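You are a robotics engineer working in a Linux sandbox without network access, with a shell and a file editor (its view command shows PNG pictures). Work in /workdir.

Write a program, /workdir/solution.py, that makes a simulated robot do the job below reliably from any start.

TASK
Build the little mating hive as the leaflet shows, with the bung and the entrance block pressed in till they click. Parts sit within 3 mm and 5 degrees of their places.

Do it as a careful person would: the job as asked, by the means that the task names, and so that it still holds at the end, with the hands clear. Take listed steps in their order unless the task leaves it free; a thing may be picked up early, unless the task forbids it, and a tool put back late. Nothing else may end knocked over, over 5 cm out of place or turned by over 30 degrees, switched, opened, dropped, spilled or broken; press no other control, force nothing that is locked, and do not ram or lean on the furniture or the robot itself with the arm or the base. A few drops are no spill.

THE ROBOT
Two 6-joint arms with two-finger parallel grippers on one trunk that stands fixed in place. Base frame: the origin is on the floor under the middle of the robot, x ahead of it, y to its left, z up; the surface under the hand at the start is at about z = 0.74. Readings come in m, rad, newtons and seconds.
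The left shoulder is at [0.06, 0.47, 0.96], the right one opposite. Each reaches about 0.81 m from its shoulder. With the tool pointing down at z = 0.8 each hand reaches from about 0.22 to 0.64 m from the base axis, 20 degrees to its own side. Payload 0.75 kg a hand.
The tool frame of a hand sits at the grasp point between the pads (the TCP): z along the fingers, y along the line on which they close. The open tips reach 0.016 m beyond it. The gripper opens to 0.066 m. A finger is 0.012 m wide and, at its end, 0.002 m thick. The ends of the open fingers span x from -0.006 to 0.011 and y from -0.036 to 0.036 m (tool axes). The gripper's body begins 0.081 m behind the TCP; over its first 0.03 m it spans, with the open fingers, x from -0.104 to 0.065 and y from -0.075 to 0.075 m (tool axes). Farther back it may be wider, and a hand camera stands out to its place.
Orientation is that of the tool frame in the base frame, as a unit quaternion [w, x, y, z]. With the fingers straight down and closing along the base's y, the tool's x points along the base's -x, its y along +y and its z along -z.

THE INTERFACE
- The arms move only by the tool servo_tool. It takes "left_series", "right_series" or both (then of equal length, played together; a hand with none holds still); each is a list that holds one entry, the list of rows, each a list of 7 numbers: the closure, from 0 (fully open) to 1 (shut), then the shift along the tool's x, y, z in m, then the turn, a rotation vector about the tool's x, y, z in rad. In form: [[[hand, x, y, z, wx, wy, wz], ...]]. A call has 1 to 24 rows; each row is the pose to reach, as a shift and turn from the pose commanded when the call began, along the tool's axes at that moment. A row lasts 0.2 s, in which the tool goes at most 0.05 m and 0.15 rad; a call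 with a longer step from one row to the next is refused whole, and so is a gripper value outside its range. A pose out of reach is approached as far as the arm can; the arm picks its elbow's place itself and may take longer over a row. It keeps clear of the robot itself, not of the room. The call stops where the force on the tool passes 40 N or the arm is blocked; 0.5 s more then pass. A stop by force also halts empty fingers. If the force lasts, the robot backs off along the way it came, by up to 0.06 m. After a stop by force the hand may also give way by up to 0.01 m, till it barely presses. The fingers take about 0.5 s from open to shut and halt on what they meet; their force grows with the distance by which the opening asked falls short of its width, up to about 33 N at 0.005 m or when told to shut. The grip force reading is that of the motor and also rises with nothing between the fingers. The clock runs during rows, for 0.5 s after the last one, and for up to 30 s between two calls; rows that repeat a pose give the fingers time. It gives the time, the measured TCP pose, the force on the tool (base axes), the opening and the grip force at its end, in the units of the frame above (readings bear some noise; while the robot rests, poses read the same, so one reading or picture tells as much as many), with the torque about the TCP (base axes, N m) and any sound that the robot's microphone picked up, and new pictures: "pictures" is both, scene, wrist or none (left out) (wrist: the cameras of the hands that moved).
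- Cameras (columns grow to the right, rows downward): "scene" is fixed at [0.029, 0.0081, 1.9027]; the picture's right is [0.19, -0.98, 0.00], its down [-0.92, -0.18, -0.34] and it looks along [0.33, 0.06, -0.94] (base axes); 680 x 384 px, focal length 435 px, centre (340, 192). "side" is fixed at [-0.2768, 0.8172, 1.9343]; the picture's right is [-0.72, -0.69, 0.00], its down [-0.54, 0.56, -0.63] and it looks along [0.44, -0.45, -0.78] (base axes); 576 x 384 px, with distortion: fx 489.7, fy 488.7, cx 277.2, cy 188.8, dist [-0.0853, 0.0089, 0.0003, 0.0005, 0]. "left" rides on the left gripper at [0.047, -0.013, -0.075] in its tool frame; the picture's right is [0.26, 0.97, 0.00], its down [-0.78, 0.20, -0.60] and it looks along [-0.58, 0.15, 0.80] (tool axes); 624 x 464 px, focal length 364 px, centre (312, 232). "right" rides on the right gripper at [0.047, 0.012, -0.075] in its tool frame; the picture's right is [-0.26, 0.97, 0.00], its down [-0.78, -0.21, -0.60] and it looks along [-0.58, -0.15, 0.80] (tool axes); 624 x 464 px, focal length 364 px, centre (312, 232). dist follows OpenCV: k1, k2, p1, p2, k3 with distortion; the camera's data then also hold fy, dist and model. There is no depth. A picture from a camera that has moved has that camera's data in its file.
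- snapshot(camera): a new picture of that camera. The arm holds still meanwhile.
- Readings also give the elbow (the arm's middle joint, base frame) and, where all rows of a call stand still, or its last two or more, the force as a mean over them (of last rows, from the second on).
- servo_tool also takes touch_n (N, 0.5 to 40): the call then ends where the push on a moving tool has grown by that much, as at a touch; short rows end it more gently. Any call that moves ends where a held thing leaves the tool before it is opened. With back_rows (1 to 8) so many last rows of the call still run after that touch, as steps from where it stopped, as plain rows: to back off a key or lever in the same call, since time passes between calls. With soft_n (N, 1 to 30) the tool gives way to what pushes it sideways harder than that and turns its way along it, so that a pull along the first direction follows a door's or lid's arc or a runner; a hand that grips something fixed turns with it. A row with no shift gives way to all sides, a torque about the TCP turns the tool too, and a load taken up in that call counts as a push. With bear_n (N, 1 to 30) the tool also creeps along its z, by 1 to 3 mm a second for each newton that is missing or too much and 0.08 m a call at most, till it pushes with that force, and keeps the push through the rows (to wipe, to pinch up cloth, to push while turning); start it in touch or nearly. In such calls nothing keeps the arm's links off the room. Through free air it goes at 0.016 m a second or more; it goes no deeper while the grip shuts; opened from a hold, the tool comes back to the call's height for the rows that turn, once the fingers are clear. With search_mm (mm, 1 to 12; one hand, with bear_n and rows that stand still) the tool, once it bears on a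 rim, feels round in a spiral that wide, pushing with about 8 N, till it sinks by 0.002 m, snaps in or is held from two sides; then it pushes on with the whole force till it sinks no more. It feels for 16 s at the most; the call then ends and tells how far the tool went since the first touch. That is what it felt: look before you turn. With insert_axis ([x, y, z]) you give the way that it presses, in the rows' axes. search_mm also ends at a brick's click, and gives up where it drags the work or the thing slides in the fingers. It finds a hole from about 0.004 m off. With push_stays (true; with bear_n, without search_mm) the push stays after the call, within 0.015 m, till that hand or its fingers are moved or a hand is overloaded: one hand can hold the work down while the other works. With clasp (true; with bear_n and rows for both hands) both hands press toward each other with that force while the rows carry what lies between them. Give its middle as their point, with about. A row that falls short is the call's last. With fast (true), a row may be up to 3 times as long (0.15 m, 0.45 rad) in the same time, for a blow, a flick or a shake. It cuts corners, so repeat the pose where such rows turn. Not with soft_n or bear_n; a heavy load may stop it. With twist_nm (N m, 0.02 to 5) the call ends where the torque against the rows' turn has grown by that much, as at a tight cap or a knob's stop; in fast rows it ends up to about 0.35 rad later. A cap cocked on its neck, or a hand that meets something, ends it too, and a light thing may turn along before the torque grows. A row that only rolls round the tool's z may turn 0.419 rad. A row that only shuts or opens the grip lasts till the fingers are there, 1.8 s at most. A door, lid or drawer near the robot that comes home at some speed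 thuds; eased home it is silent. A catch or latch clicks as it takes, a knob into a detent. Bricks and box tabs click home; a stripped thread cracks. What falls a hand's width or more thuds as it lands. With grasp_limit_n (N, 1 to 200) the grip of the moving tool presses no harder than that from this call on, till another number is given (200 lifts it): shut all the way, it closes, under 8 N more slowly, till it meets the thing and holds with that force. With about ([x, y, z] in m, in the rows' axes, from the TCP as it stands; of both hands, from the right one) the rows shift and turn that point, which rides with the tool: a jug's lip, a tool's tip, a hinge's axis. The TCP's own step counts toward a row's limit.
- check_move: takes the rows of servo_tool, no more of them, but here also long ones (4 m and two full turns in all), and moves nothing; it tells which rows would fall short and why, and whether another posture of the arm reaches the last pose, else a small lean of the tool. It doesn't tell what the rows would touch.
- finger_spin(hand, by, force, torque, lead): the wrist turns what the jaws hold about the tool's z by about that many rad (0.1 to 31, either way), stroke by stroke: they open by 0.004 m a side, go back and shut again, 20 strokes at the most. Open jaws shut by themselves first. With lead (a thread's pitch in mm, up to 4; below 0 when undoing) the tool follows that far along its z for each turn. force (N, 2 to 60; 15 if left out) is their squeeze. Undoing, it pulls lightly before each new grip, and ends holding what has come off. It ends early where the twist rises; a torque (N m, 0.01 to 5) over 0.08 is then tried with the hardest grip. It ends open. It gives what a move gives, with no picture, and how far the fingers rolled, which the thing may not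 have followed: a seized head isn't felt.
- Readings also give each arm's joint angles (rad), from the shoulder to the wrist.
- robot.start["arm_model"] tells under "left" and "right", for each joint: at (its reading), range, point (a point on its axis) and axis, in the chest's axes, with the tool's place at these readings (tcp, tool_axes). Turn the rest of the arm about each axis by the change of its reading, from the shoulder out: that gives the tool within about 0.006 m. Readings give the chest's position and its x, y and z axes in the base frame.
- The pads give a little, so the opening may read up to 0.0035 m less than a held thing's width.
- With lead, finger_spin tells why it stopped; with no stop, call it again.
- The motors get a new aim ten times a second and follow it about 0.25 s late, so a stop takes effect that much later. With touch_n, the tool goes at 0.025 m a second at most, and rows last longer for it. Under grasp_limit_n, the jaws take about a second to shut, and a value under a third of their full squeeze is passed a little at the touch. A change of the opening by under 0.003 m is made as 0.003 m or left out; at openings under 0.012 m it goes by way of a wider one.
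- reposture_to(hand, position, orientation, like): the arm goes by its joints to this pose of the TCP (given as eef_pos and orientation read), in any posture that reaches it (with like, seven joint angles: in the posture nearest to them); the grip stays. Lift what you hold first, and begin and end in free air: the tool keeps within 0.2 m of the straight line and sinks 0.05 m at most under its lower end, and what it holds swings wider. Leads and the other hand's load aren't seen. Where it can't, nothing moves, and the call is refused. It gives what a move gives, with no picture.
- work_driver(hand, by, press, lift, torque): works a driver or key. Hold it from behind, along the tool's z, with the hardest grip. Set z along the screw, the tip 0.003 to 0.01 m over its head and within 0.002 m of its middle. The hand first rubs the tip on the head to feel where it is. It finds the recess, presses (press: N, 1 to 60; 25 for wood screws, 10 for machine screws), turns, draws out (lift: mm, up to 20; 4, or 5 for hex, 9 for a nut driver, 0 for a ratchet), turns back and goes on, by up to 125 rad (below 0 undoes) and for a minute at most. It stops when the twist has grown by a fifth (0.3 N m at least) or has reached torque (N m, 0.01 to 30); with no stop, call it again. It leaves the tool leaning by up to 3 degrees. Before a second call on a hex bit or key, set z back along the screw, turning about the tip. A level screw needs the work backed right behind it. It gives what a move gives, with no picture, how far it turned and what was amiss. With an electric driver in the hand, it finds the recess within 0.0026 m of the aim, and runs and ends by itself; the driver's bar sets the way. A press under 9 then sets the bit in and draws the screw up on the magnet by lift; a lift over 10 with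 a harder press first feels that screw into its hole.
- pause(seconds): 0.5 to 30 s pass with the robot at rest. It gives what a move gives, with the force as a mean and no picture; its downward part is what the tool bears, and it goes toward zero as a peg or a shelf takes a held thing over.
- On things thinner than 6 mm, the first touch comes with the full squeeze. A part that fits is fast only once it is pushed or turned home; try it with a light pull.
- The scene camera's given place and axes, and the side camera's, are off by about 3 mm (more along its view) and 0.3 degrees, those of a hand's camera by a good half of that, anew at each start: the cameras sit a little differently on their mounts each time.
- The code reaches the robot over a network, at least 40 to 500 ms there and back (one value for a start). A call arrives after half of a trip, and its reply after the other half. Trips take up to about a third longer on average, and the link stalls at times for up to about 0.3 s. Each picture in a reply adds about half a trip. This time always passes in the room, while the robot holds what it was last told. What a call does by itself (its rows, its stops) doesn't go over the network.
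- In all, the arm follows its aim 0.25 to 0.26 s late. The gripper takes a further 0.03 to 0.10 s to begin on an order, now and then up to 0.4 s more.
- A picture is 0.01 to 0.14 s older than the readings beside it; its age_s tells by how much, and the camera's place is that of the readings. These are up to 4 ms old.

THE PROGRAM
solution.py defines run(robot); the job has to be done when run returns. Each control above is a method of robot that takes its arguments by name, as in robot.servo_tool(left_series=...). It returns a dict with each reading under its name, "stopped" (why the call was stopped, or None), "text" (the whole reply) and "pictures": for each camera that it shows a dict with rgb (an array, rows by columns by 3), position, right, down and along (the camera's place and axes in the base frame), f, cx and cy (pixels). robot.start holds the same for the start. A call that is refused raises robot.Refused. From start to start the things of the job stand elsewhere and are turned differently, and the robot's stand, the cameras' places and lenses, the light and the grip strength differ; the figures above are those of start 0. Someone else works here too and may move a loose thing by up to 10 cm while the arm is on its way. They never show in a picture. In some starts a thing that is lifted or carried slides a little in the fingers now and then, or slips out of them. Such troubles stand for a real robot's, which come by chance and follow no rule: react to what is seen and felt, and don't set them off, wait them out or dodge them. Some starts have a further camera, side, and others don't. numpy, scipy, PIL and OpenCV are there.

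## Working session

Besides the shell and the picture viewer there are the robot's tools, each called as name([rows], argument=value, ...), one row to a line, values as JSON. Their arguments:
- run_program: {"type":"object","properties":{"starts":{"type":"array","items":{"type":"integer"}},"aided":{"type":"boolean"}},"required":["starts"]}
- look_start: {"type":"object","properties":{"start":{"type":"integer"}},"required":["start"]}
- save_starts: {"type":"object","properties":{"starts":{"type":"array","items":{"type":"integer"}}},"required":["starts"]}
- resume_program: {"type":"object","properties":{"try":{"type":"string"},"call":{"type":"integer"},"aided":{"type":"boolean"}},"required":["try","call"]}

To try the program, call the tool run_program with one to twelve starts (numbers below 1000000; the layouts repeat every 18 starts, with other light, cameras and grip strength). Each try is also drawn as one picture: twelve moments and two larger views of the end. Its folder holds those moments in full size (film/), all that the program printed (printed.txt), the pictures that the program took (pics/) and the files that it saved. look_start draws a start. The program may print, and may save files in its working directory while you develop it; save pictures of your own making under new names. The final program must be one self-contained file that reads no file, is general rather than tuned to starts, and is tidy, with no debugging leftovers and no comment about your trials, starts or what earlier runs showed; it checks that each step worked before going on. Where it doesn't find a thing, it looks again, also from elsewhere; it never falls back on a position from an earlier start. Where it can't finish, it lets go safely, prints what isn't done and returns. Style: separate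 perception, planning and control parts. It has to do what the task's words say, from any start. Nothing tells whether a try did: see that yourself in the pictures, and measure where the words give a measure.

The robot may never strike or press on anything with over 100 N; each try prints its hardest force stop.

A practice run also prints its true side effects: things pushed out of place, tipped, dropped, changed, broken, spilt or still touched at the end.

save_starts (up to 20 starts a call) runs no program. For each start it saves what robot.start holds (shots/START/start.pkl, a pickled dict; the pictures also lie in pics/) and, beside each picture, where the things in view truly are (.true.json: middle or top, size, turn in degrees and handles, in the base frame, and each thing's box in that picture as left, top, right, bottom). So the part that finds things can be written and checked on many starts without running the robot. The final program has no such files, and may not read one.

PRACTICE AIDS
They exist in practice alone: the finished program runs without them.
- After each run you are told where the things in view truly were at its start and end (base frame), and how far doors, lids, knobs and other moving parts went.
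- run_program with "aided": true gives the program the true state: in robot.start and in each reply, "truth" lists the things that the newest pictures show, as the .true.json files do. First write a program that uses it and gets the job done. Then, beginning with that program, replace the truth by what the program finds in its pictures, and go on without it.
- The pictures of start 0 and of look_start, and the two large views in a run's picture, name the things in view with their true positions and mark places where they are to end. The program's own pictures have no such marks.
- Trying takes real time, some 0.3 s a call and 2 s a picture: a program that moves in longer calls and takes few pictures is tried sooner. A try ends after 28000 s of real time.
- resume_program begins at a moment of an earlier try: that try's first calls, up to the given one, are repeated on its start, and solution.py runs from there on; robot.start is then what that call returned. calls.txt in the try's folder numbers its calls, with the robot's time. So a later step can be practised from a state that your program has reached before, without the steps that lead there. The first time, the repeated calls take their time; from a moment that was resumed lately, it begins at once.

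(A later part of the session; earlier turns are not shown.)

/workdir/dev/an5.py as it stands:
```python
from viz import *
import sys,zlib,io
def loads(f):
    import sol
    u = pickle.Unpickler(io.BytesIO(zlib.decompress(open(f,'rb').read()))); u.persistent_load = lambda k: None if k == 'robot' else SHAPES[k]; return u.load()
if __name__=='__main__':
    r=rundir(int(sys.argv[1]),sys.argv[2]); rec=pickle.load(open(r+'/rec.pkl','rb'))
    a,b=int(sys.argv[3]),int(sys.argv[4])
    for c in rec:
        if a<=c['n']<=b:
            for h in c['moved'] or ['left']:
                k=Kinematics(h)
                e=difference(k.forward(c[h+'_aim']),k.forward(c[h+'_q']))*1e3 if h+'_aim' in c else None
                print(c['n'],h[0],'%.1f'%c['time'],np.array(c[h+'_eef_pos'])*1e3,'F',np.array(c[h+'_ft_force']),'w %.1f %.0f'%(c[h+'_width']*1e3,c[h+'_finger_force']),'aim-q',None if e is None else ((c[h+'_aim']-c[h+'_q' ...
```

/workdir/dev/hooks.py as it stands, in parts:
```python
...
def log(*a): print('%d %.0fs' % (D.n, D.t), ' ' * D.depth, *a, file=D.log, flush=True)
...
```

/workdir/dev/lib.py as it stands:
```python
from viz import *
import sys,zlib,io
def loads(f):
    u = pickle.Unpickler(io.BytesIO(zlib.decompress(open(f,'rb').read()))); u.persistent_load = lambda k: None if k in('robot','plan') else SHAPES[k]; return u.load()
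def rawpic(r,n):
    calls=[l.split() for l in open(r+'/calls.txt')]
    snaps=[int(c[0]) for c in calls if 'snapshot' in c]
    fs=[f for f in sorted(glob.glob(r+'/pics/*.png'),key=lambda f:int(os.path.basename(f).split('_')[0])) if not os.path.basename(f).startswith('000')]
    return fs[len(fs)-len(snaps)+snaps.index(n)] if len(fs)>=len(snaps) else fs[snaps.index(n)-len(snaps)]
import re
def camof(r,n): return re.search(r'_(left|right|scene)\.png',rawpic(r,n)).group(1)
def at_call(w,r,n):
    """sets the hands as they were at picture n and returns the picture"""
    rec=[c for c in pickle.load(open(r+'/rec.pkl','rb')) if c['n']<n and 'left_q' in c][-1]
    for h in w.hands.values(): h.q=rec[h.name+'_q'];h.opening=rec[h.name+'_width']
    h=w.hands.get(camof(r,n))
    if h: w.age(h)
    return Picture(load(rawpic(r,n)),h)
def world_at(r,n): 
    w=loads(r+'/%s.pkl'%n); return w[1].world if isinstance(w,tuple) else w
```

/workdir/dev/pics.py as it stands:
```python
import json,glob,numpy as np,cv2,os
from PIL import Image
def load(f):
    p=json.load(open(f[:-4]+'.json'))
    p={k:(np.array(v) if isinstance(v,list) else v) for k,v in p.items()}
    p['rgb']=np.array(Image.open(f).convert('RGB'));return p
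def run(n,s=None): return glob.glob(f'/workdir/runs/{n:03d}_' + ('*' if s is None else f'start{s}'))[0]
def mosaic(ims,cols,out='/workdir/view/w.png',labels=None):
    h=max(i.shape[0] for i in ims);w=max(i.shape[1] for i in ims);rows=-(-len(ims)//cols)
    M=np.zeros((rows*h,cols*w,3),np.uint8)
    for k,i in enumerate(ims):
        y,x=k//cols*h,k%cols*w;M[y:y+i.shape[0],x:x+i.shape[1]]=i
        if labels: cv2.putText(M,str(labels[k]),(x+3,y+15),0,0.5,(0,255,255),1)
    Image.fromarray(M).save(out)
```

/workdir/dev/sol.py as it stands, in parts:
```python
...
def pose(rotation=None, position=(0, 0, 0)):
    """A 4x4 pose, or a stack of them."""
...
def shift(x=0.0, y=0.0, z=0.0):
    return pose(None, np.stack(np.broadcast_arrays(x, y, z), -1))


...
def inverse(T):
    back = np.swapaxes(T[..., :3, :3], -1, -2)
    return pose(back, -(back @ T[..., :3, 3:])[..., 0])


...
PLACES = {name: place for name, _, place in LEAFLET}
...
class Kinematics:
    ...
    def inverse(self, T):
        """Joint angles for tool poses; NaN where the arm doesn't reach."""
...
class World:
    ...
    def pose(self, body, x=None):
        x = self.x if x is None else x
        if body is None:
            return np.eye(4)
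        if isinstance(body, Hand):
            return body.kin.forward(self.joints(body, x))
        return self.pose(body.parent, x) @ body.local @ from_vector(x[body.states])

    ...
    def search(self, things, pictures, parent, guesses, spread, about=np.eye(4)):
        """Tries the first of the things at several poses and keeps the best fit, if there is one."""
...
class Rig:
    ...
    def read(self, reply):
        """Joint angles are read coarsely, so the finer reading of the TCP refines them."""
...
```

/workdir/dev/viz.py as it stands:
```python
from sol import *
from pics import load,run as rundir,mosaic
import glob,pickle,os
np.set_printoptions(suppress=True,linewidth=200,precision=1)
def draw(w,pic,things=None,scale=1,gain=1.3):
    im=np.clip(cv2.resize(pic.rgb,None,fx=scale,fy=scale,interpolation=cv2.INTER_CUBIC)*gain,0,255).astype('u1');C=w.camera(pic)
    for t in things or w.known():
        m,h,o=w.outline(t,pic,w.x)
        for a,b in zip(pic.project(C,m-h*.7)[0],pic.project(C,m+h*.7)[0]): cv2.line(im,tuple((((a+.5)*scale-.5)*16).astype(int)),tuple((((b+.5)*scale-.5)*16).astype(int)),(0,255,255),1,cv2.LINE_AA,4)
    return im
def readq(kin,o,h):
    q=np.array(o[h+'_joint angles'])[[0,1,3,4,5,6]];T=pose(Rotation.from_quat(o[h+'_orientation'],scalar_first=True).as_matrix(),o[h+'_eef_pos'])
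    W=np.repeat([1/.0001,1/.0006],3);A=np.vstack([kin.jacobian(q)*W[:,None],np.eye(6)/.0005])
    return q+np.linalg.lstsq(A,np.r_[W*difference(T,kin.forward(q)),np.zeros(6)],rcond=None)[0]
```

run_program(starts=[41,19,21,25,18,20,28,29])

```text
start 41: the program ran to its end; ended at 528 s after 232 calls; force stops 1, the hardest at 49 N; side effects: nuc back is still touched; picture: runs/028_start41/film.png
truly, at the start (base frame, m): hive floor middle [0.56, 0.027, 0.81], turned -105.0 degrees; blue back wall middle [0.691, 0.353, 0.798], turned -96.0 degrees; white end wall middle [0.59, 0.431, 0.798], turned -96.0 degrees; white end wall middle [0.577, 0.296, 0.798], turned -96.0 degrees; yellow front wall middle [0.644, 0.357, 0.798], turned -96.0 degrees; green feeder middle [0.353, -0.067, 0.788], turned -70.0 degrees; white queen excluder middle [0.4, -0.416, 0.801], turned -88.0 degrees; small comb frame middle [0.395, -0.228, 0.805], turned -88.0 degrees; small comb frame middle [0.396, -0.275, 0.805], turned -88.0 degrees; small comb frame middle [0.397, -0.322, 0.805], turned -88.0 degrees; small comb frame middle [0.399, -0.369, 0.805], turned -88.0 degrees; crown board middle [0.414, 0.328, 0.751], turned 74.0 degrees; red hive roof middle [0.648, -0.336, 0.763], turned -4.0 degrees; red entrance block middle [0.368, 0.121, 0.748], turned -66.0 degrees; feed hole bung middle [0.323, 0.006, 0.751], turned 77.0 degrees; comb holder middle [0.397, -0.322, 0.788], turned -88.0 degrees
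truly, at the end (base frame, m): hive floor middle [0.379, 0.209, 0.81], turned 177.0 degrees; blue back wall middle [0.147, 0.592, 0.992], turned -128.0 degrees; white end wall middle [0.585, 0.42, 0.798], turned -99.0 degrees; white end wall middle [0.565, 0.286, 0.798], turned -99.0 degrees; yellow front wall middle [0.634, 0.344, 0.798], turned -99.0 degrees; green feeder middle [0.353, -0.067, 0.788], turned -70.0 degrees; white queen excluder middle [0.4, -0.416, 0.801], turned -88.0 degrees; small comb frame middle [0.395, -0.228, 0.805], turned -88.0 degrees; small comb frame middle [0.396, -0.275, 0.805], turned -88.0 degrees; small comb frame middle [0.397, -0.322, 0.805], turned -88.0 degrees; small comb frame middle [0.399, -0.369, 0.805], turned -88.0 degrees; crown board middle [0.397, 0.401, 0.751], turned -179.0 degrees; red hive roof middle [0.648, -0.336, 0.763], turned -4.0 degrees; red entrance block middle [0.374, 0.547, 0.748], turned -179.0 degrees; feed hole bung middle [0.323, 0.006, 0.751], turned 77.0 degrees
stopped in row 16 (left hand): the force on the tool passed its limit at 49 N (the readings are from after the stop); the commanded pose is now the measured one.
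the back wall is not seen in the fingers.
the back wall is not seen in the fingers.
the back wall is not seen in the fingers.
the back wall is not seen in the fingers.
the back wall is not seen in the fingers.
Stopping: it has been tried often enough.
Not done: back wall, left wall, right wall, front wall, block, feeder, excluder, frame 1, frame 2, frame 3, frame 4, crown, bung, roof.

start 19: the program ran to its end; ended at 1508 s after 925 calls; force stops 1, the hardest at 60 N; side effects: none; picture: runs/028_start19/film.png
truly, at the start (base frame, m): hive floor middle [0.479, 0.13, 0.81], turned -115.0 degrees; blue back wall middle [0.591, 0.481, 0.798], turned -84.0 degrees; white end wall middle [0.476, 0.537, 0.798], turned -84.0 degrees; white end wall middle [0.491, 0.402, 0.798], turned -84.0 degrees; yellow front wall middle [0.543, 0.476, 0.798], turned -84.0 degrees; green feeder middle [0.29, 0.137, 0.788], turned -25.0 degrees; white queen excluder middle [0.252, -0.309, 0.801], turned -96.0 degrees; small comb frame middle [0.272, -0.122, 0.805], turned -96.0 degrees; small comb frame middle [0.267, -0.169, 0.805], turned -96.0 degrees; small comb frame middle [0.262, -0.216, 0.805], turned -96.0 degrees; small comb frame middle [0.257, -0.262, 0.805], turned -96.0 degrees; crown board middle [0.306, 0.462, 0.751], turned -74.0 degrees; red hive roof middle [0.494, -0.193, 0.763], turned 177.0 degrees; red entrance block middle [0.219, 0.242, 0.748], turned -69.0 degrees; feed hole bung middle [0.296, 0.255, 0.751], turned 28.0 degrees; comb holder middle [0.262, -0.216, 0.788], turned -96.0 degrees
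truly, at the end (base frame, m): hive floor middle [0.367, 0.188, 0.81], turned -170.0 degrees; blue back wall middle [0.38, 0.119, 0.806], turned -170.0 degrees; white end wall middle [0.475, 0.192, 0.806], turned -80.0 degrees; white end wall middle [0.265, 0.156, 0.806], turned -80.0 degrees; yellow front wall middle [0.36, 0.228, 0.806], turned -170.0 degrees; green feeder middle [0.295, 0.16, 0.804], turned -170.0 degrees; white queen excluder middle [0.323, 0.165, 0.805], turned -170.0 degrees; small comb frame middle [0.381, 0.176, 0.809], turned -170.0 degrees; small comb frame middle [0.414, 0.182, 0.809], turned 10.0 degrees; small comb frame middle [0.446, 0.187, 0.809], turned 10.0 degrees; crown board middle [0.369, 0.174, 0.867], turned -170.0 degrees; red hive roof middle [0.369, 0.174, 0.885], turned 10.0 degrees; red entrance block middle [0.358, 0.24, 0.764], turned -170.0 degrees; feed hole bung middle [0.292, 0.161, 0.868], turned 65.0 degrees
the block has moved.
the hive is not seen.
no clear way for the arm.
stopped in row 1 (right hand): the force on the tool passed its limit at 60 N (the readings are from after the stop); the commanded pose is now the measured one.
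The hive is built.

start 21: the program ran to its end; ended at 1465 s after 909 calls; force stops 0; side effects: none; picture: runs/028_start21/film.png
truly, at the start (base frame, m): hive floor middle [0.539, 0.174, 0.81], turned -94.0 degrees; blue back wall middle [0.667, 0.486, 0.798], turned -95.0 degrees; white end wall middle [0.566, 0.564, 0.798], turned -95.0 degrees; white end wall middle [0.553, 0.428, 0.798], turned -95.0 degrees; yellow front wall middle [0.619, 0.49, 0.798], turned -95.0 degrees; green feeder middle [0.359, 0.157, 0.788], turned 62.0 degrees; white queen excluder middle [0.376, -0.232, 0.801], turned -96.0 degrees; small comb frame middle [0.396, -0.045, 0.805], turned -96.0 degrees; small comb frame middle [0.391, -0.092, 0.805], turned -96.0 degrees; small comb frame middle [0.386, -0.139, 0.805], turned -96.0 degrees; small comb frame middle [0.381, -0.186, 0.805], turned -96.0 degrees; crown board middle [0.381, 0.481, 0.751], turned -109.0 degrees; red hive roof middle [0.603, -0.111, 0.763], turned 92.0 degrees; red entrance block middle [0.301, 0.237, 0.748], turned -78.0 degrees; feed hole bung middle [0.385, 0.296, 0.751], turned 75.0 degrees; comb holder middle [0.386, -0.139, 0.788], turned -96.0 degrees
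truly, at the end (base frame, m): hive floor middle [0.405, 0.199, 0.81], turned -164.0 degrees; blue back wall middle [0.425, 0.131, 0.806], turned -164.0 degrees; white end wall middle [0.512, 0.215, 0.806], turned 106.0 degrees; white end wall middle [0.307, 0.155, 0.806], turned -74.0 degrees; yellow front wall middle [0.394, 0.238, 0.806], turned -164.0 degrees; white queen excluder middle [0.364, 0.171, 0.805], turned 16.0 degrees; small comb frame middle [0.389, 0.18, 0.809], turned -164.0 degrees; small comb frame middle [0.421, 0.187, 0.809], turned 16.0 degrees; small comb frame middle [0.453, 0.197, 0.809], turned 16.0 degrees; small comb frame middle [0.484, 0.206, 0.809], turned 16.0 degrees; crown board middle [0.409, 0.186, 0.867], turned -164.0 degrees; red hive roof middle [0.409, 0.185, 0.885], turned -164.0 degrees; red entrance block middle [0.39, 0.249, 0.764], turned -164.0 degrees; feed hole bung middle [0.334, 0.164, 0.867], turned 65.0 degrees
the block does not go in.
The hive is built.

start 25: the program ran to its end; ended at 529 s after 231 calls; force stops 1, the hardest at 40 N; side effects: none; picture: runs/028_start25/film.png
truly, at the start (base frame, m): hive floor middle [0.525, 0.044, 0.81], turned -118.0 degrees; blue back wall middle [0.697, 0.345, 0.798], turned -98.0 degrees; white end wall middle [0.6, 0.428, 0.798], turned -98.0 degrees; white end wall middle [0.581, 0.293, 0.798], turned -98.0 degrees; yellow front wall middle [0.65, 0.352, 0.798], turned -98.0 degrees; green feeder middle [0.299, -0.026, 0.788], turned -3.0 degrees; white queen excluder middle [0.346, -0.368, 0.801], turned -93.0 degrees; small comb frame middle [0.354, -0.18, 0.805], turned -93.0 degrees; small comb frame middle [0.352, -0.227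, 0.805], turned -93.0 degrees; small comb frame middle [0.35, -0.274, 0.805], turned -93.0 degrees; small comb frame middle [0.348, -0.321, 0.805], turned -93.0 degrees; crown board middle [0.416, 0.425, 0.751], turned -98.0 degrees; red hive roof middle [0.575, -0.274, 0.763], turned -85.0 degrees; red entrance block middle [0.451, 0.257, 0.748], turned -58.0 degrees; feed hole bung middle [0.31, 0.059, 0.751], turned -109.0 degrees; comb holder middle [0.35, -0.274, 0.788], turned -93.0 degrees
truly, at the end (base frame, m): hive floor middle [0.397, 0.173, 0.81], turned -164.0 degrees; blue back wall middle [0.323, 0.673, 0.748], turned -47.0 degrees; white end wall middle [0.585, 0.434, 0.798], turned -95.0 degrees; white end wall middle [0.574, 0.299, 0.798], turned -95.0 degrees; yellow front wall middle [0.639, 0.362, 0.798], turned -95.0 degrees; green feeder middle [0.299, -0.026, 0.788], turned -3.0 degrees; white queen excluder middle [0.346, -0.368, 0.801], turned -93.0 degrees; small comb frame middle [0.354, -0.18, 0.805], turned -93.0 degrees; small comb frame middle [0.352, -0.227, 0.805], turned -93.0 degrees; small comb frame middle [0.35, -0.274, 0.805], turned -93.0 degrees; small comb frame middle [0.348, -0.321, 0.805], turned -93.0 degrees; crown board middle [0.416, 0.425, 0.751], turned -98.0 degrees; red hive roof middle [0.575, -0.274, 0.763], turned -85.0 degrees; red entrance block middle [0.555, 0.542, 0.748], turned -150.0 degrees; feed hole bung middle [0.299, 0.539, 0.751], turned -147.0 degrees
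stopped in row 16 (left hand): the force on the tool passed its limit at 40 N (the readings are from after the stop); the commanded pose is now the measured one.
the back wall is not seen in the fingers.
the back wall is not seen in the fingers.
the back wall is not seen in the fingers.
the back wall is not seen in the fingers.
the back wall is not seen in the fingers.
Stopping: it has been tried often enough.
Not done: back wall, left wall, right wall, front wall, block, feeder, excluder, frame 1, frame 2, frame 3, frame 4, crown, bung, roof.

start 18: the program ran to its end; ended at 1720 s after 937 calls; force stops 0; side effects: none; picture: runs/028_start18/film.png
truly, at the start (base frame, m): hive floor middle [0.555, 0.15, 0.81], turned -141.0 degrees; blue back wall middle [0.607, 0.489, 0.798], turned -89.0 degrees; white end wall middle [0.497, 0.554, 0.798], turned -89.0 degrees; white end wall middle [0.501, 0.418, 0.798], turned -89.0 degrees; yellow front wall middle [0.559, 0.488, 0.798], turned -89.0 degrees; green feeder middle [0.326, 0.023, 0.788], turned 17.0 degrees; white queen excluder middle [0.35, -0.269, 0.801], turned -86.0 degrees; small comb frame middle [0.336, -0.081, 0.805], turned -86.0 degrees; small comb frame middle [0.339, -0.128, 0.805], turned -86.0 degrees; small comb frame middle [0.343, -0.175, 0.805], turned -86.0 degrees; small comb frame middle [0.346, -0.222, 0.805], turned -86.0 degrees; crown board middle [0.376, 0.511, 0.751], turned 82.0 degrees; red hive roof middle [0.628, -0.236, 0.763], turned -98.0 degrees; red entrance block middle [0.299, 0.298, 0.748], turned -77.0 degrees; feed hole bung middle [0.347, 0.189, 0.751], turned -40.0 degrees; comb holder middle [0.343, -0.175, 0.788], turned -86.0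 degrees
truly, at the end (base frame, m): hive floor middle [0.401, 0.2, 0.81], turned -162.0 degrees; blue back wall middle [0.423, 0.132, 0.806], turned -162.0 degrees; white end wall middle [0.507, 0.219, 0.806], turned -71.0 degrees; white end wall middle [0.304, 0.152, 0.806], turned -72.0 degrees; yellow front wall middle [0.388, 0.238, 0.806], turned -162.0 degrees; green feeder middle [0.334, 0.161, 0.804], turned 17.0 degrees; white queen excluder middle [0.361, 0.17, 0.805], turned 19.0 degrees; small comb frame middle [0.386, 0.179, 0.809], turned -162.0 degrees; small comb frame middle [0.417, 0.188, 0.809], turned 18.0 degrees; small comb frame middle [0.448, 0.199, 0.809], turned 18.0 degrees; small comb frame middle [0.48, 0.21, 0.809], turned 18.0 degrees; crown board middle [0.406, 0.186, 0.867], turned -162.0 degrees; red hive roof middle [0.407, 0.185, 0.885], turned 18.0 degrees; red entrance block middle [0.384, 0.249, 0.764], turned -162.0 degrees
the feeder is not in its place.
The hive is built.

start 20: the program ran to its end; ended at 752 s after 336 calls; force stops 0; side effects: none; picture: runs/028_start20/film.png
truly, at the start (base frame, m): hive floor middle [0.571, 0.094, 0.81], turned -100.0 degrees; blue back wall middle [0.621, 0.446, 0.798], turned -83.0 degrees; white end wall middle [0.505, 0.5, 0.798], turned -83.0 degrees; white end wall middle [0.523, 0.365, 0.798], turned -83.0 degrees; yellow front wall middle [0.574, 0.44, 0.798], turned -83.0 degrees; green feeder middle [0.357, 0.05, 0.788], turned 7.0 degrees; white queen excluder middle [0.346, -0.271, 0.801], turned -94.0 degrees; small comb frame middle [0.358, -0.083, 0.805], turned -94.0 degrees; small comb frame middle [0.355, -0.13, 0.805], turned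 -94.0 degrees; small comb frame middle [0.352, -0.177, 0.805], turned -94.0 degrees; small comb frame middle [0.349, -0.224, 0.805], turned -94.0 degrees; crown board middle [0.389, 0.488, 0.751], turned -89.0 degrees; red hive roof middle [0.594, -0.253, 0.763], turned 76.0 degrees; red entrance block middle [0.416, 0.308, 0.748], turned -90.0 degrees; feed hole bung middle [0.512, 0.271, 0.751], turned -98.0 degrees; comb holder middle [0.352, -0.177, 0.788], turned -94.0 degrees
truly, at the end (base frame, m): hive floor middle [0.401, 0.22, 0.81], turned -179.0 degrees; blue back wall middle [0.401, 0.15, 0.806], turned -179.0 degrees; white end wall middle [0.456, 0.497, 0.761], turned -82.0 degrees; white end wall middle [0.522, 0.365, 0.798], turned -83.0 degrees; yellow front wall middle [0.573, 0.44, 0.798], turned -83.0 degrees; green feeder middle [0.541, 0.64, 0.788], turned 90.0 degrees; white queen excluder middle [0.346, -0.271, 0.801], turned -94.0 degrees; small comb frame middle [0.358, -0.083, 0.805], turned -94.0 degrees; small comb frame middle [0.355, -0.13, 0.805], turned -94.0 degrees; small comb frame middle [0.352, -0.177, 0.805], turned -94.0 degrees; small comb frame middle [0.349, -0.224, 0.805], turned -94.0 degrees; crown board middle [0.389, 0.488, 0.751], turned -89.0 degrees; red hive roof middle [0.594, -0.253, 0.763], turned 76.0 degrees; red entrance block middle [0.299, 0.365, 0.748], turned 120.0 degrees; feed hole bung middle [0.357, 0.663, 0.751], turned 164.0 degrees
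stopped in row 5 (left hand): the held thing left the tool; the commanded pose is now the measured one.
the left wall is not under the hand.
the left wall was not where it had been.
the left wall was not where it had been.
the left wall was not where it had been.
the left wall was not where it had been.
Stopping: it has been tried often enough.
Not done: left wall, right wall, front wall, block, feeder, excluder, frame 1, frame 2, frame 3, frame 4, crown, bung, roof.

start 28: the program ran to its end; ended at 1200 s after 801 calls; force stops 0; side effects: none; picture: runs/028_start28/film.png
truly, at the start (base frame, m): hive floor middle [0.534, 0.01, 0.81], turned -114.0 degrees; blue back wall middle [0.588, 0.34, 0.798], turned -79.0 degrees; white end wall middle [0.469, 0.385, 0.798], turned -79.0 degrees; white end wall middle [0.496, 0.252, 0.798], turned -79.0 degrees; yellow front wall middle [0.541, 0.331, 0.798], turned -79.0 degrees; green feeder middle [0.257, -0.049, 0.788], turned -6.0 degrees; white queen excluder middle [0.332, -0.392, 0.801], turned -90.0 degrees; small comb frame middle [0.333, -0.204, 0.805], turned -90.0 degrees; small comb frame middle [0.333, -0.251, 0.805], turned -90.0 degrees; small comb frame middle [0.333, -0.298, 0.805], turned -90.0 degrees; small comb frame middle [0.332, -0.345, 0.805], turned -90.0 degrees; crown board middle [0.328, 0.355, 0.751], turned -76.0 degrees; red hive roof middle [0.547, -0.323, 0.763], turned 104.0 degrees; red entrance block middle [0.282, 0.139, 0.748], turned -62.0 degrees; feed hole bung middle [0.358, -0.102, 0.751], turned 42.0 degrees; comb holder middle [0.333, -0.298, 0.788], turned -90.0 degrees
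truly, at the end (base frame, m): hive floor middle [0.336, 0.121, 0.81], turned -179.0 degrees; blue back wall middle [0.338, 0.051, 0.806], turned -179.0 degrees; white end wall middle [0.443, 0.109, 0.806], turned -89.0 degrees; white end wall middle [0.23, 0.105, 0.806], turned -88.0 degrees; yellow front wall middle [0.335, 0.162, 0.806], turned -179.0 degrees; green feeder middle [0.258, 0.105, 0.804], turned -178.0 degrees; white queen excluder middle [0.289, 0.106, 0.805], turned -179.0 degrees; small comb frame middle [0.316, 0.107, 0.809], turned 2.0 degrees; small comb frame middle [0.348, 0.107, 0.809], turned 1.0 degrees; small comb frame middle [0.381, 0.107, 0.809], turned 1.0 degrees; small comb frame middle [0.414, 0.108, 0.809], turned -179.0 degrees; crown board middle [0.335, 0.107, 0.867], turned -179.0 degrees; red hive roof middle [0.337, 0.107, 0.885], turned -179.0 degrees; red entrance block middle [0.335, 0.174, 0.764], turned -179.0 degrees; feed hole bung middle [0.257, 0.106, 0.868], turned -29.0 degrees
The hive is built.

start 29: the program ran to its end; ended at 924 s after 393 calls; force stops 1, the hardest at 53 N; side effects: none; picture: runs/028_start29/film.png
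truly, at the start (base frame, m): hive floor middle [0.497, 0.069, 0.81], turned 80.0 degrees; blue back wall middle [0.552, 0.46, 0.798], turned -85.0 degrees; white end wall middle [0.439, 0.518, 0.798], turned -85.0 degrees; white end wall middle [0.451, 0.382, 0.798], turned -85.0 degrees; yellow front wall middle [0.504, 0.455, 0.798], turned -85.0 degrees; green feeder middle [0.299, 0.055, 0.788], turned 73.0 degrees; white queen excluder middle [0.289, -0.354, 0.801], turned -96.0 degrees; small comb frame middle [0.31, -0.167, 0.805], turned -96.0 degrees; small comb frame middle [0.305, -0.214, 0.805], turned -96.0 degrees; small comb frame middle [0.3, -0.26, 0.805], turned -96.0 degrees; small comb frame middle [0.294, -0.307, 0.805], turned -96.0 degrees; crown board middle [0.317, 0.404, 0.751], turned -87.0 degrees; red hive roof middle [0.492, -0.301, 0.763], turned 84.0 degrees; red entrance block middle [0.276, 0.223, 0.748], turned -91.0 degrees; feed hole bung middle [0.296, 0.161, 0.751], turned 16.0 degrees; comb holder middle [0.3, -0.26, 0.788], turned -96.0 degrees
truly, at the end (base frame, m): hive floor middle [0.329, 0.173, 0.81], turned 174.0 degrees; blue back wall middle [0.322, 0.104, 0.806], turned 174.0 degrees; white end wall middle [0.433, 0.148, 0.806], turned -96.0 degrees; white end wall middle [0.287, 0.637, 0.791], turned 91.0 degrees; yellow front wall middle [0.503, 0.455, 0.798], turned -85.0 degrees; green feeder middle [0.537, 0.277, 0.788], turned -90.0 degrees; white queen excluder middle [0.289, -0.354, 0.801], turned -96.0 degrees; small comb frame middle [0.31, -0.167, 0.805], turned -96.0 degrees; small comb frame middle [0.305, -0.214, 0.805], turned -96.0 degrees; small comb frame middle [0.3, -0.26, 0.805], turned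 -96.0 degrees; small comb frame middle [0.294, -0.307, 0.805], turned -96.0 degrees; crown board middle [0.317, 0.404, 0.751], turned -87.0 degrees; red hive roof middle [0.492, -0.301, 0.763], turned 84.0 degrees; red entrance block middle [0.316, 0.581, 0.748], turned -180.0 degrees; feed hole bung middle [0.276, -0.024, 0.751], turned 135.0 degrees
stopped in row 15 (left hand): the force on the tool passed its limit at 53 N (the readings are from after the stop); the commanded pose is now the measured one.
the right wall is not seen in the fingers.
the right wall is not seen in the fingers.
the right wall is not seen in the fingers.
the right wall is not seen in the fingers.
the right wall is not seen in the fingers.
Stopping: it has been tried often enough.
Not done: right wall, front wall, block, feeder, excluder, frame 1, frame 2, frame 3, frame 4, crown, bung, roof.
```

```bash
cd /workdir/dev; for s in 41 25 29; do echo == $s; n=$(grep -n "stopped in row" ../runs/028_start$s/log.txt | head -1 | cut -d: -f1); sed -n "$((n-14)),$((n+12))p" ../runs/028_start$s/log.txt | cut -c1-220 | grep -v " s-"; done
```

```text
== 41
114 221s    fit back wall [114] 0.95 chi 1/17 ba0.94x150 ra0.94x148 fr0.98x103 
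118 226s    close err [  0.4  -3.   -3.9 384.9  -3.3  -4.5] lean 0 pad [ 4. -4. 77.] q [ 21  95  82  -5  98 169] width 24.3
125 236s    fit back wall [125] 0.79 chi 6/6 ba0.79x99 
125 236s    held moved [ -1.8  -1.2  -2.2 -16.8  63.1  34.7] w 16.5
129 245s   fit floor [128, 129] 0.87 chi 6/11 fl0.87x413 | 0.95x76 0.84x337 
129 245s   fit back wall [128] 0.85 chi 8/6 ba0.85x99 
129 245s   offset [ -3.2  -4.2 164.    8.7  14.1  15.8]
129 245s   offer 0.124 0.008
132 247s    fit floor [131, 132] 0.89 chi 2/10 fl0.89x286 | 0.96x46 0.88x240 
132 247s    fit back wall [131] 0.81 chi 1/6 ba0.81x99 
132 247s    offset [  4.   -0.7 129.9   3.5  -6.6  -1.5]
139 252s    fit floor [138, 139] 0.82 chi 1/10 fl0.82x240 | 0.98x44 0.79x196 
139 252s    fit back wall [138] 0.71 chi 1/6 ba0.71x98 
139 252s    offset [  2.5   1.4 116.1   3.8 -13.7   1. ]
140 257s   !! ['stopped in row 16 (left hand): the force on the tool passed its limit at 49 N (the readings are from after the stop); the commanded pose is now the measured one'] ('left', [0.3874, 0.146, 0.8949], [-4.8, 
140 257s   TROUBLE in build stopped in row 16 (left hand): the force on the tool passed its limit at 49 N (the readings are from after the stop); the commanded pose is now the measured one
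140 257s  CHECKPOINT recover
140 257s  recover
146 272s  CHECKPOINT back wall
146 272s  build back wall
151 284s   FAIL floor [150, 151] 0.38 chi 12/10 fl0.38x326 | 0.04x59 0.46x267 
151 284s   FAIL back wall [150, 151] 0.39 chi 9/12 ba0.39x162 | 0.46x99 0.22x63 
== 25
107 208s    close err [   0.6    4.3   -4.  -386.5   -2.9    5.7] lean 0 pad [ 4. -4. 77.] q [  21   96   81   -3   98 -150] width 24.4
113 217s    fit back wall [113] 0.73 chi 7/6 ba0.73x134 
113 217s    held moved [  0.1  -0.9  -3.4  -9.6  90.1 -11.2] w 16.3
117 225s   fit floor [116, 117] 0.91 chi 20/12 fl0.91x463 | 0.89x140 0.92x323 
117 225s   fit back wall [116] 0.69 chi 5/6 ba0.69x130 
117 225s   held moved [  0.3   0.1   0.1 -12.3  22.6   6.4] w 16.3
117 225s   offset [ -2.1  -0.3 158.5  18.2  20.6   5. ]
117 225s   offer 0.124 0.008
120 227s    fit floor [119, 120] 0.87 chi 3/12 fl0.87x380 | 0.89x119 0.86x261 
120 227s    fit back wall [119] 0.69 chi 2/6 ba0.69x130 
120 227s    offset [ -1.6   1.6 136.6  14.2  15.2  -1.2]
129 234s    fit floor [128, 129] 0.82 chi 3/11 fl0.82x290 | 0.83x105 0.82x185 
129 234s    fit back wall [128] 0.68 chi 5/6 ba0.68x132 
129 234s    offset [  3.1   1.1 120.2   7.2   1.1   4. ]
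130 238s   !! ['stopped in row 16 (left hand): the force on the tool passed its limit at 40 N (the readings are from after the stop); the commanded pose is now the measured one'] ('left', [0.409, 0.1037, 0.8691], [3.4, -
130 238s   TROUBLE in build stopped in row 16 (left hand): the force on the tool passed its limit at 40 N (the readings are from after the stop); the commanded pose is now the measured one
130 238s  CHECKPOINT recover
130 238s  recover
137 256s  CHECKPOINT back wall
137 256s  build back wall
142 267s   fit floor [141, 142] 0.89 chi 3/12 fl0.89x411 | 0.78x152 0.94x259 
142 267s   FAIL back wall [141] 0.52 chi 37/6 ba0.52x82 
== 29
238 525s    fit floor [237, 238] 0.93 chi 6/18 fl0.91x238 ba0.95x128 | 0.90x225 0.98x152 
238 525s    fit right wall [237, 238] 0.93 chi 1/6 ri0.93x55 | 1.00x32 0.87x23 
238 525s    offset [  3.8   3.6 135.9   6.  -13.6  -1.8]
247 535s    fit floor [246, 247] 0.92 chi 3/18 fl0.90x199 ba0.95x130 | 0.90x200 0.94x137 
247 535s    fit right wall [246, 247] 0.90 chi 2/6 ri0.90x58 | 0.97x32 0.84x26 
247 535s    held moved [-0.   0.1 -1.2  7.2 -1.4  3.9] w 7.9
247 535s    offset [  5.    0.6 121.9   1.3 -20.6  -5.2]
247 535s   offer 0.124 0.008
250 538s    fit floor [249, 250] 0.94 chi 14/18 fl0.93x243 ba0.98x118 | 0.93x217 0.97x155 
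250 538s    fit right wall [249, 250] 0.91 chi 2/7 ri0.91x59 | 1.00x32 0.84x27 
250 538s    offset [ -1.1  -0.5 132.    4.9  -2.7   4.1]
259 548s    fit floor [258, 259] 0.92 chi 5/16 fl0.89x216 ba0.97x120 | 0.89x192 0.96x152 
259 548s    fit right wall [258, 259] 0.92 chi 1/6 ri0.92x57 | 1.00x32 0.86x25 
259 548s    offset [  1.9  -0.3 118.9   3.9   0.1  -1.3]
260 553s   !! ['stopped in row 15 (left hand): the force on the tool passed its limit at 53 N (the readings are from after the stop); the commanded pose is now the measured one'] ('left', [0.224, 0.1527, 0.8926], [-0.5, 
260 553s   TROUBLE in build stopped in row 15 (left hand): the force on the tool passed its limit at 53 N (the readings are from after the stop); the commanded pose is now the measured one
260 553s  CHECKPOINT recover
260 553s  recover
265 568s  CHECKPOINT right wall
265 568s  build right wall
270 580s   FAIL floor [270] 0.60 chi 12/6 fl0.61x197 ba0.46x25 
270 580s   FAIL right wall [269] 0.56 chi 14/4 ri0.56x37 
```

```bash
cd /workdir/dev; cat ov.py | head -20; python3 ov.py 028 41 3 131 132 r138 139 r150 r151
```

```text
from pics import *
import sys
# usage: ov.py RUN START cols n1 n2 ...   (overlays o*.jpg; prefix r for the raw picture)
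r=run(int(sys.argv[1]),sys.argv[2]);ims=[];lab=[]
calls=[l.split() for l in open(r+'/calls.txt')]
def raw(n):
    snaps=[int(c[0]) for c in calls if 'snapshot' in c]
    fs=[f for f in sorted(glob.glob(r+'/pics/*.png'),key=lambda f:int(os.path.basename(f).split('_')[0])) if not os.path.basename(f).startswith('000')]
    return fs[len(fs)-len(snaps)+snaps.index(n)] if len(fs)>=len(snaps) else fs[snaps.index(n)-len(snaps)]
if __name__=='__main__':
    for a in sys.argv[4:]:
        f=raw(int(a[1:])) if a[0]=='r' else r+'/o%04d.jpg'%int(a)
        if not os.path.exists(f): f=raw(int(a))
        ims.append(np.array(Image.open(f).convert('RGB')));lab.append(a)
    mosaic(ims,int(sys.argv[3]),labels=lab)
```

View /workdir/view/w.png

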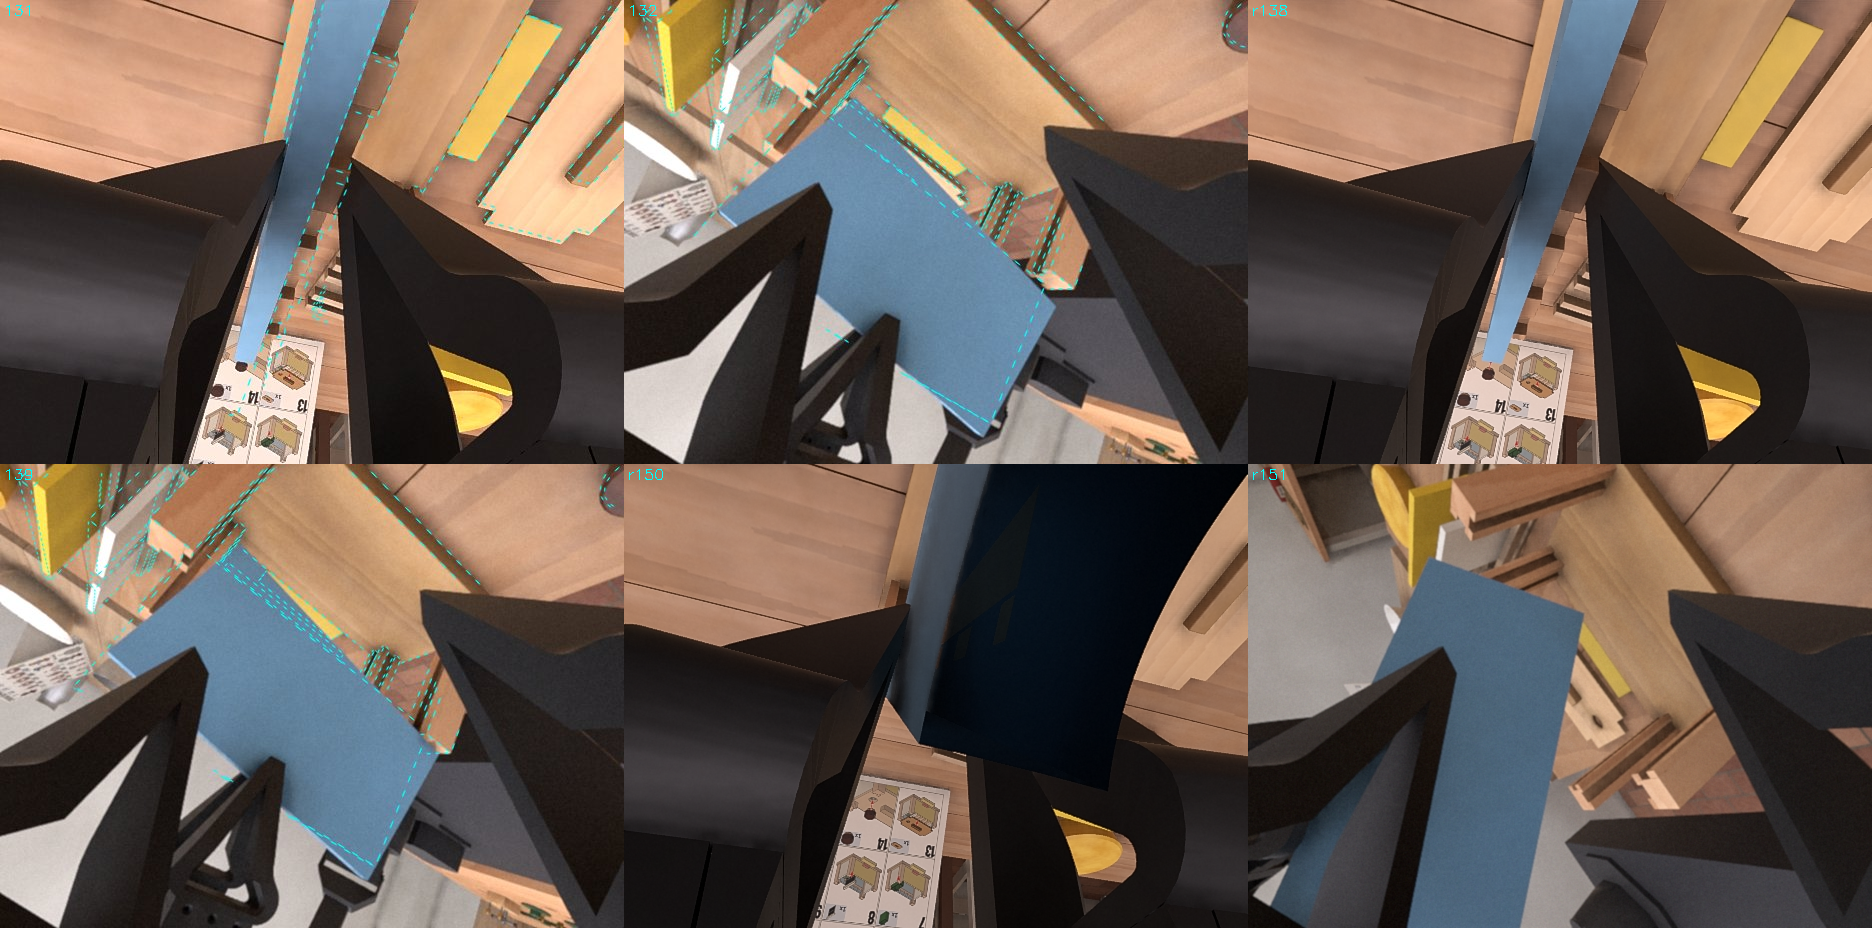

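```bash
cd /workdir/dev; python3 ov.py 028 29 2 258 259 r269 r270; python3 an5.py 028 29 251 261 | cut -c1-200
```

```text
251 l 540.8 [221.3 160.9 981.1] F [-4.5  6.9 -1.5] w 7.9 33 aim-q [  2  20  -5  -1 -15   0] [-1  1 -1  1  1 -1]  
252 l 541.9 [221.5 160.2 978.7] F [-4.9 12.3 -3.5] w 7.9 33 aim-q [  5  15  -5  -5 -24   1] [ 1  1 -1 -1 -1 -1]  
253 l 542.9 [222.8 159.9 978.5] F [  8.5 -14.4   3. ] w 7.9 33 aim-q [  5 -17   9   1 -19   6] [ 1 -1  1 -1 -1  1]  
254 l 544.0 [220.8 159.7 978.3] F [-6.7 12.1 -6.3] w 7.9 33 aim-q [  3  18  -6   0 -11   5] [ 1  1 -1  1  1  1]  
255 l 545.0 [222.3 159.8 976.1] F [ 1.4 -3.1  6.4] w 7.9 33 aim-q [ -1  14  11   0 -20  -1] [-1  1  1 -1 -1 -1]  
256 l 546.1 [221.9 160.2 977.6] F [  5.3 -11.4  -2.8] w 7.9 32 aim-q [  2 -19  11  -1 -22   2] [-1 -1  1  1 -1 -1]  
257 l 547.7 [221.3 158.3 969. ] F [ 1.3 -4.1 12. ] w 7.9 33 aim-q [ -1  21  16  -1 -22   0] [ 1  1  1 -1 -1  1]  
260 l 553.2 [224.  152.7 892.6] F [-0.5  1.4  0.1] w 7.9 33 aim-q [0 0 0 0 0 0] [0 0 0 0 0 0]  stopped in row 15 (left hand): the force on the tool passed its limit at 53 N (the readings are from afte
261 r 554.5 [218.2 -25.5 972.7] F [-2.3 -2.3 -2.4] w 66.0 0 aim-q [  3   5   6  15 -21 -15] [ 1  1 -1  1 -1 -1]  
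```

View /workdir/view/w.png

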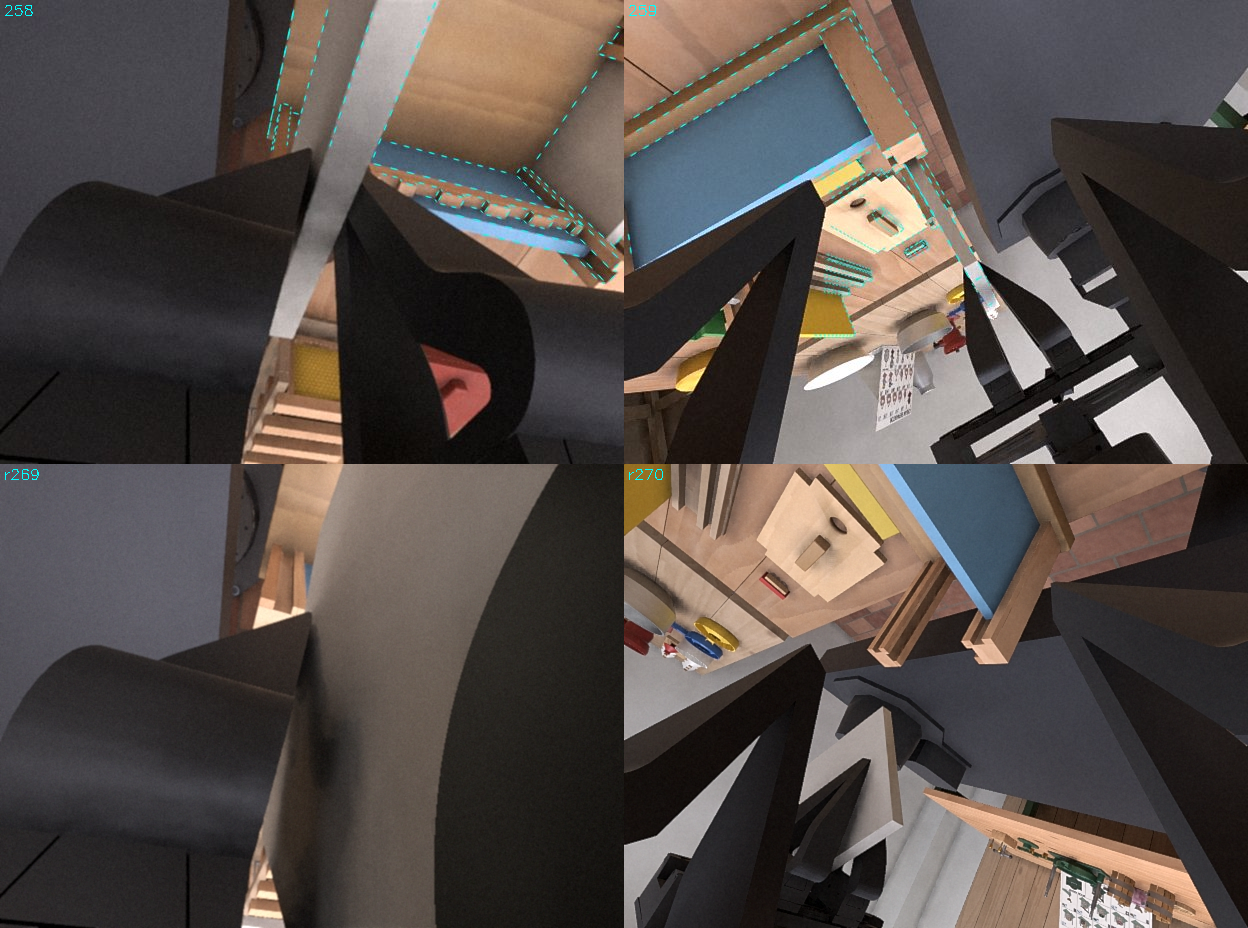

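```bash
cd /workdir/dev
cat > st_view.py <<'EOF'
from lib import *
for r in sorted(glob.glob('../runs/02[5-8]_start*')):
    L=open(r+'/log.txt').read().split('\n'); out=[]
    rec=pickle.load(open(r+'/rec.pkl','rb'))
    cks=[(i,int(l.split()[0]),l.split(None,3)[3]) for i,l in enumerate(L) if 'CHECKPOINT' in l]
    for (i,n,name),(j,_,_) in zip(cks,cks[1:]):
        if 'wall' not in name: continue
        offs=[l for l in L[i:j] if ' offer ' in l]
        if not offs: continue
        m=int(offs[0].split()[0]); w=world_at(r,'ck%04d'%n)
        c=[c for c in rec if c['n']<m and 'right_q' in c][-1]; h=w.hands['right']; h.q=c['right_q']
        at=w.pose(w['floor'])@shift(z=.124)@PLACES[name]; d=(inverse(at)@w.pose(h)@h.camera)[:3,3]; d/=np.linalg.norm(d)
        both=[l for l in L[i:j] if re.search('fit %s \[\d+, \d+\]'%name,l)]; one=[l for l in L[i:j] if re.search('fit %s \[\d+\]'%name,l) and int(l.split()[0])>=m]
        out.append('%s %.2f n%d%s%s'%(name[0],abs(d[1]),len(offs),' drop%d'%len(one) if one else '',' BAD' if any('TROUBLE' in l for l in L[i:j]) else ''))
    print(r[8:],' | '.join(out))
EOF
python3 st_view.py 2>&1 | grep -v Warn | cut -c1-200
```

```text
  both=[l for l in L[i:j] if re.search('fit %s \[\d+, \d+\]'%name,l)]; one=[l for l in L[i:j] if re.search('fit %s \[\d+\]'%name,l) and int(l.split()[0])>=m]
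  both=[l for l in L[i:j] if re.search('fit %s \[\d+, \d+\]'%name,l)]; one=[l for l in L[i:j] if re.search('fit %s \[\d+\]'%name,l) and int(l.split()[0])>=m]
025_start12 b 0.85 n2 | l 0.58 n1 | r 0.75 n2 | f 0.71 n1
025_start2 b 0.86 n1 | l 0.63 n1 | r 0.02 n1 | f 0.84 n1
025_start25 
025_start26 b 0.67 n1 | l 0.55 n1 | r 0.68 n1 | f 0.64 n1
025_start3 
025_start31 
025_start33 b 0.85 n1 | l 0.62 n1 | r 0.01 n1 | f 0.69 n1
025_start6 b 0.86 n2 | l 0.66 n1 | r 0.05 n1 | f 0.67 n4
026_start10 b 0.84 n1 | l 0.56 n1 | r 0.01 n1 | f 0.86 n1
026_start11 b 0.84 n1 | l 0.57 n1 | r 0.02 n1 | f 0.85 n1
026_start12 
026_start14 b 0.66 n1 | l 0.53 n2 | r 0.64 n1 | f 0.66 n2
026_start16 b 0.77 n1 | l 0.21 n1 | r 0.20 n1 | f 0.88 n2
026_start17 b 0.69 n2 | l 0.55 n1 drop2 | r 0.18 n4 BAD | r 0.23 n2 drop5 BAD | r 0.37 n1 drop3 BAD | r 0.50 n1 drop3 BAD | r 0.08 n1 drop3 BAD | r 0.08 n1 drop3 BAD
026_start25 b 0.74 n2 | l 0.79 n1 | r 0.59 n1 | f 0.73 n1
026_start3 b 0.73 n2 | l 0.80 n1 | r 0.65 n1 | f 0.82 n2
026_start31 b 0.86 n1 | l 0.63 n2 | r 0.40 n6 BAD | r 0.01 n1 | f 0.85 n2
027_start19 b 0.77 n7 | l 0.64 n1 | r 0.29 n2 | f 0.88 n2
027_start21 b 0.73 n1 | l 0.79 n1 | r 0.60 n1 | f 0.83 n2
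027_start24 b 0.71 n2 | l 0.82 n3 | r 0.64 n1 | f 0.62 n1
027_start30 b 0.65 n2 | l 0.60 n1 | r 0.04 n1 | f 0.88 n2
027_start34 b 0.85 n2 | l 0.56 n1 | r 0.01 n1 | f 0.87 n1
027_start35 b 0.69 n1 | l 0.55 n1 | r 0.36 n1 | f 0.86 n1
027_start41 
027_start49 b 0.87 n4 | l 0.65 n1 | r 0.45 n1 | f 0.86 n1
028_start18 b 0.75 n3 | l 0.79 n1 | r 0.61 n1 | f 0.74 n1
028_start19 b 0.59 n1 | l 0.64 n1 | r 0.34 n3 BAD | r 0.06 n1 | f 0.87 n1
028_start20 b 0.76 n2
028_start21 b 0.75 n1 | l 0.79 n1 | r 0.64 n1 | f 0.84 n1
028_start25 b 0.74 n1 drop3 BAD
028_start28 b 0.85 n1 | l 0.59 n1 | r 0.03 n1 | f 0.87 n1
028_start29 b 0.84 n1 | l 0.55 n1 | r 0.02 n2 BAD | r 0.47 n2 drop1 BAD | r 0.39 n2 drop1 BAD | r 0.67 n3 drop9 BAD
028_start41 b 0.85 n1 drop3 BAD | b 0.85 n2 drop1 BAD
```

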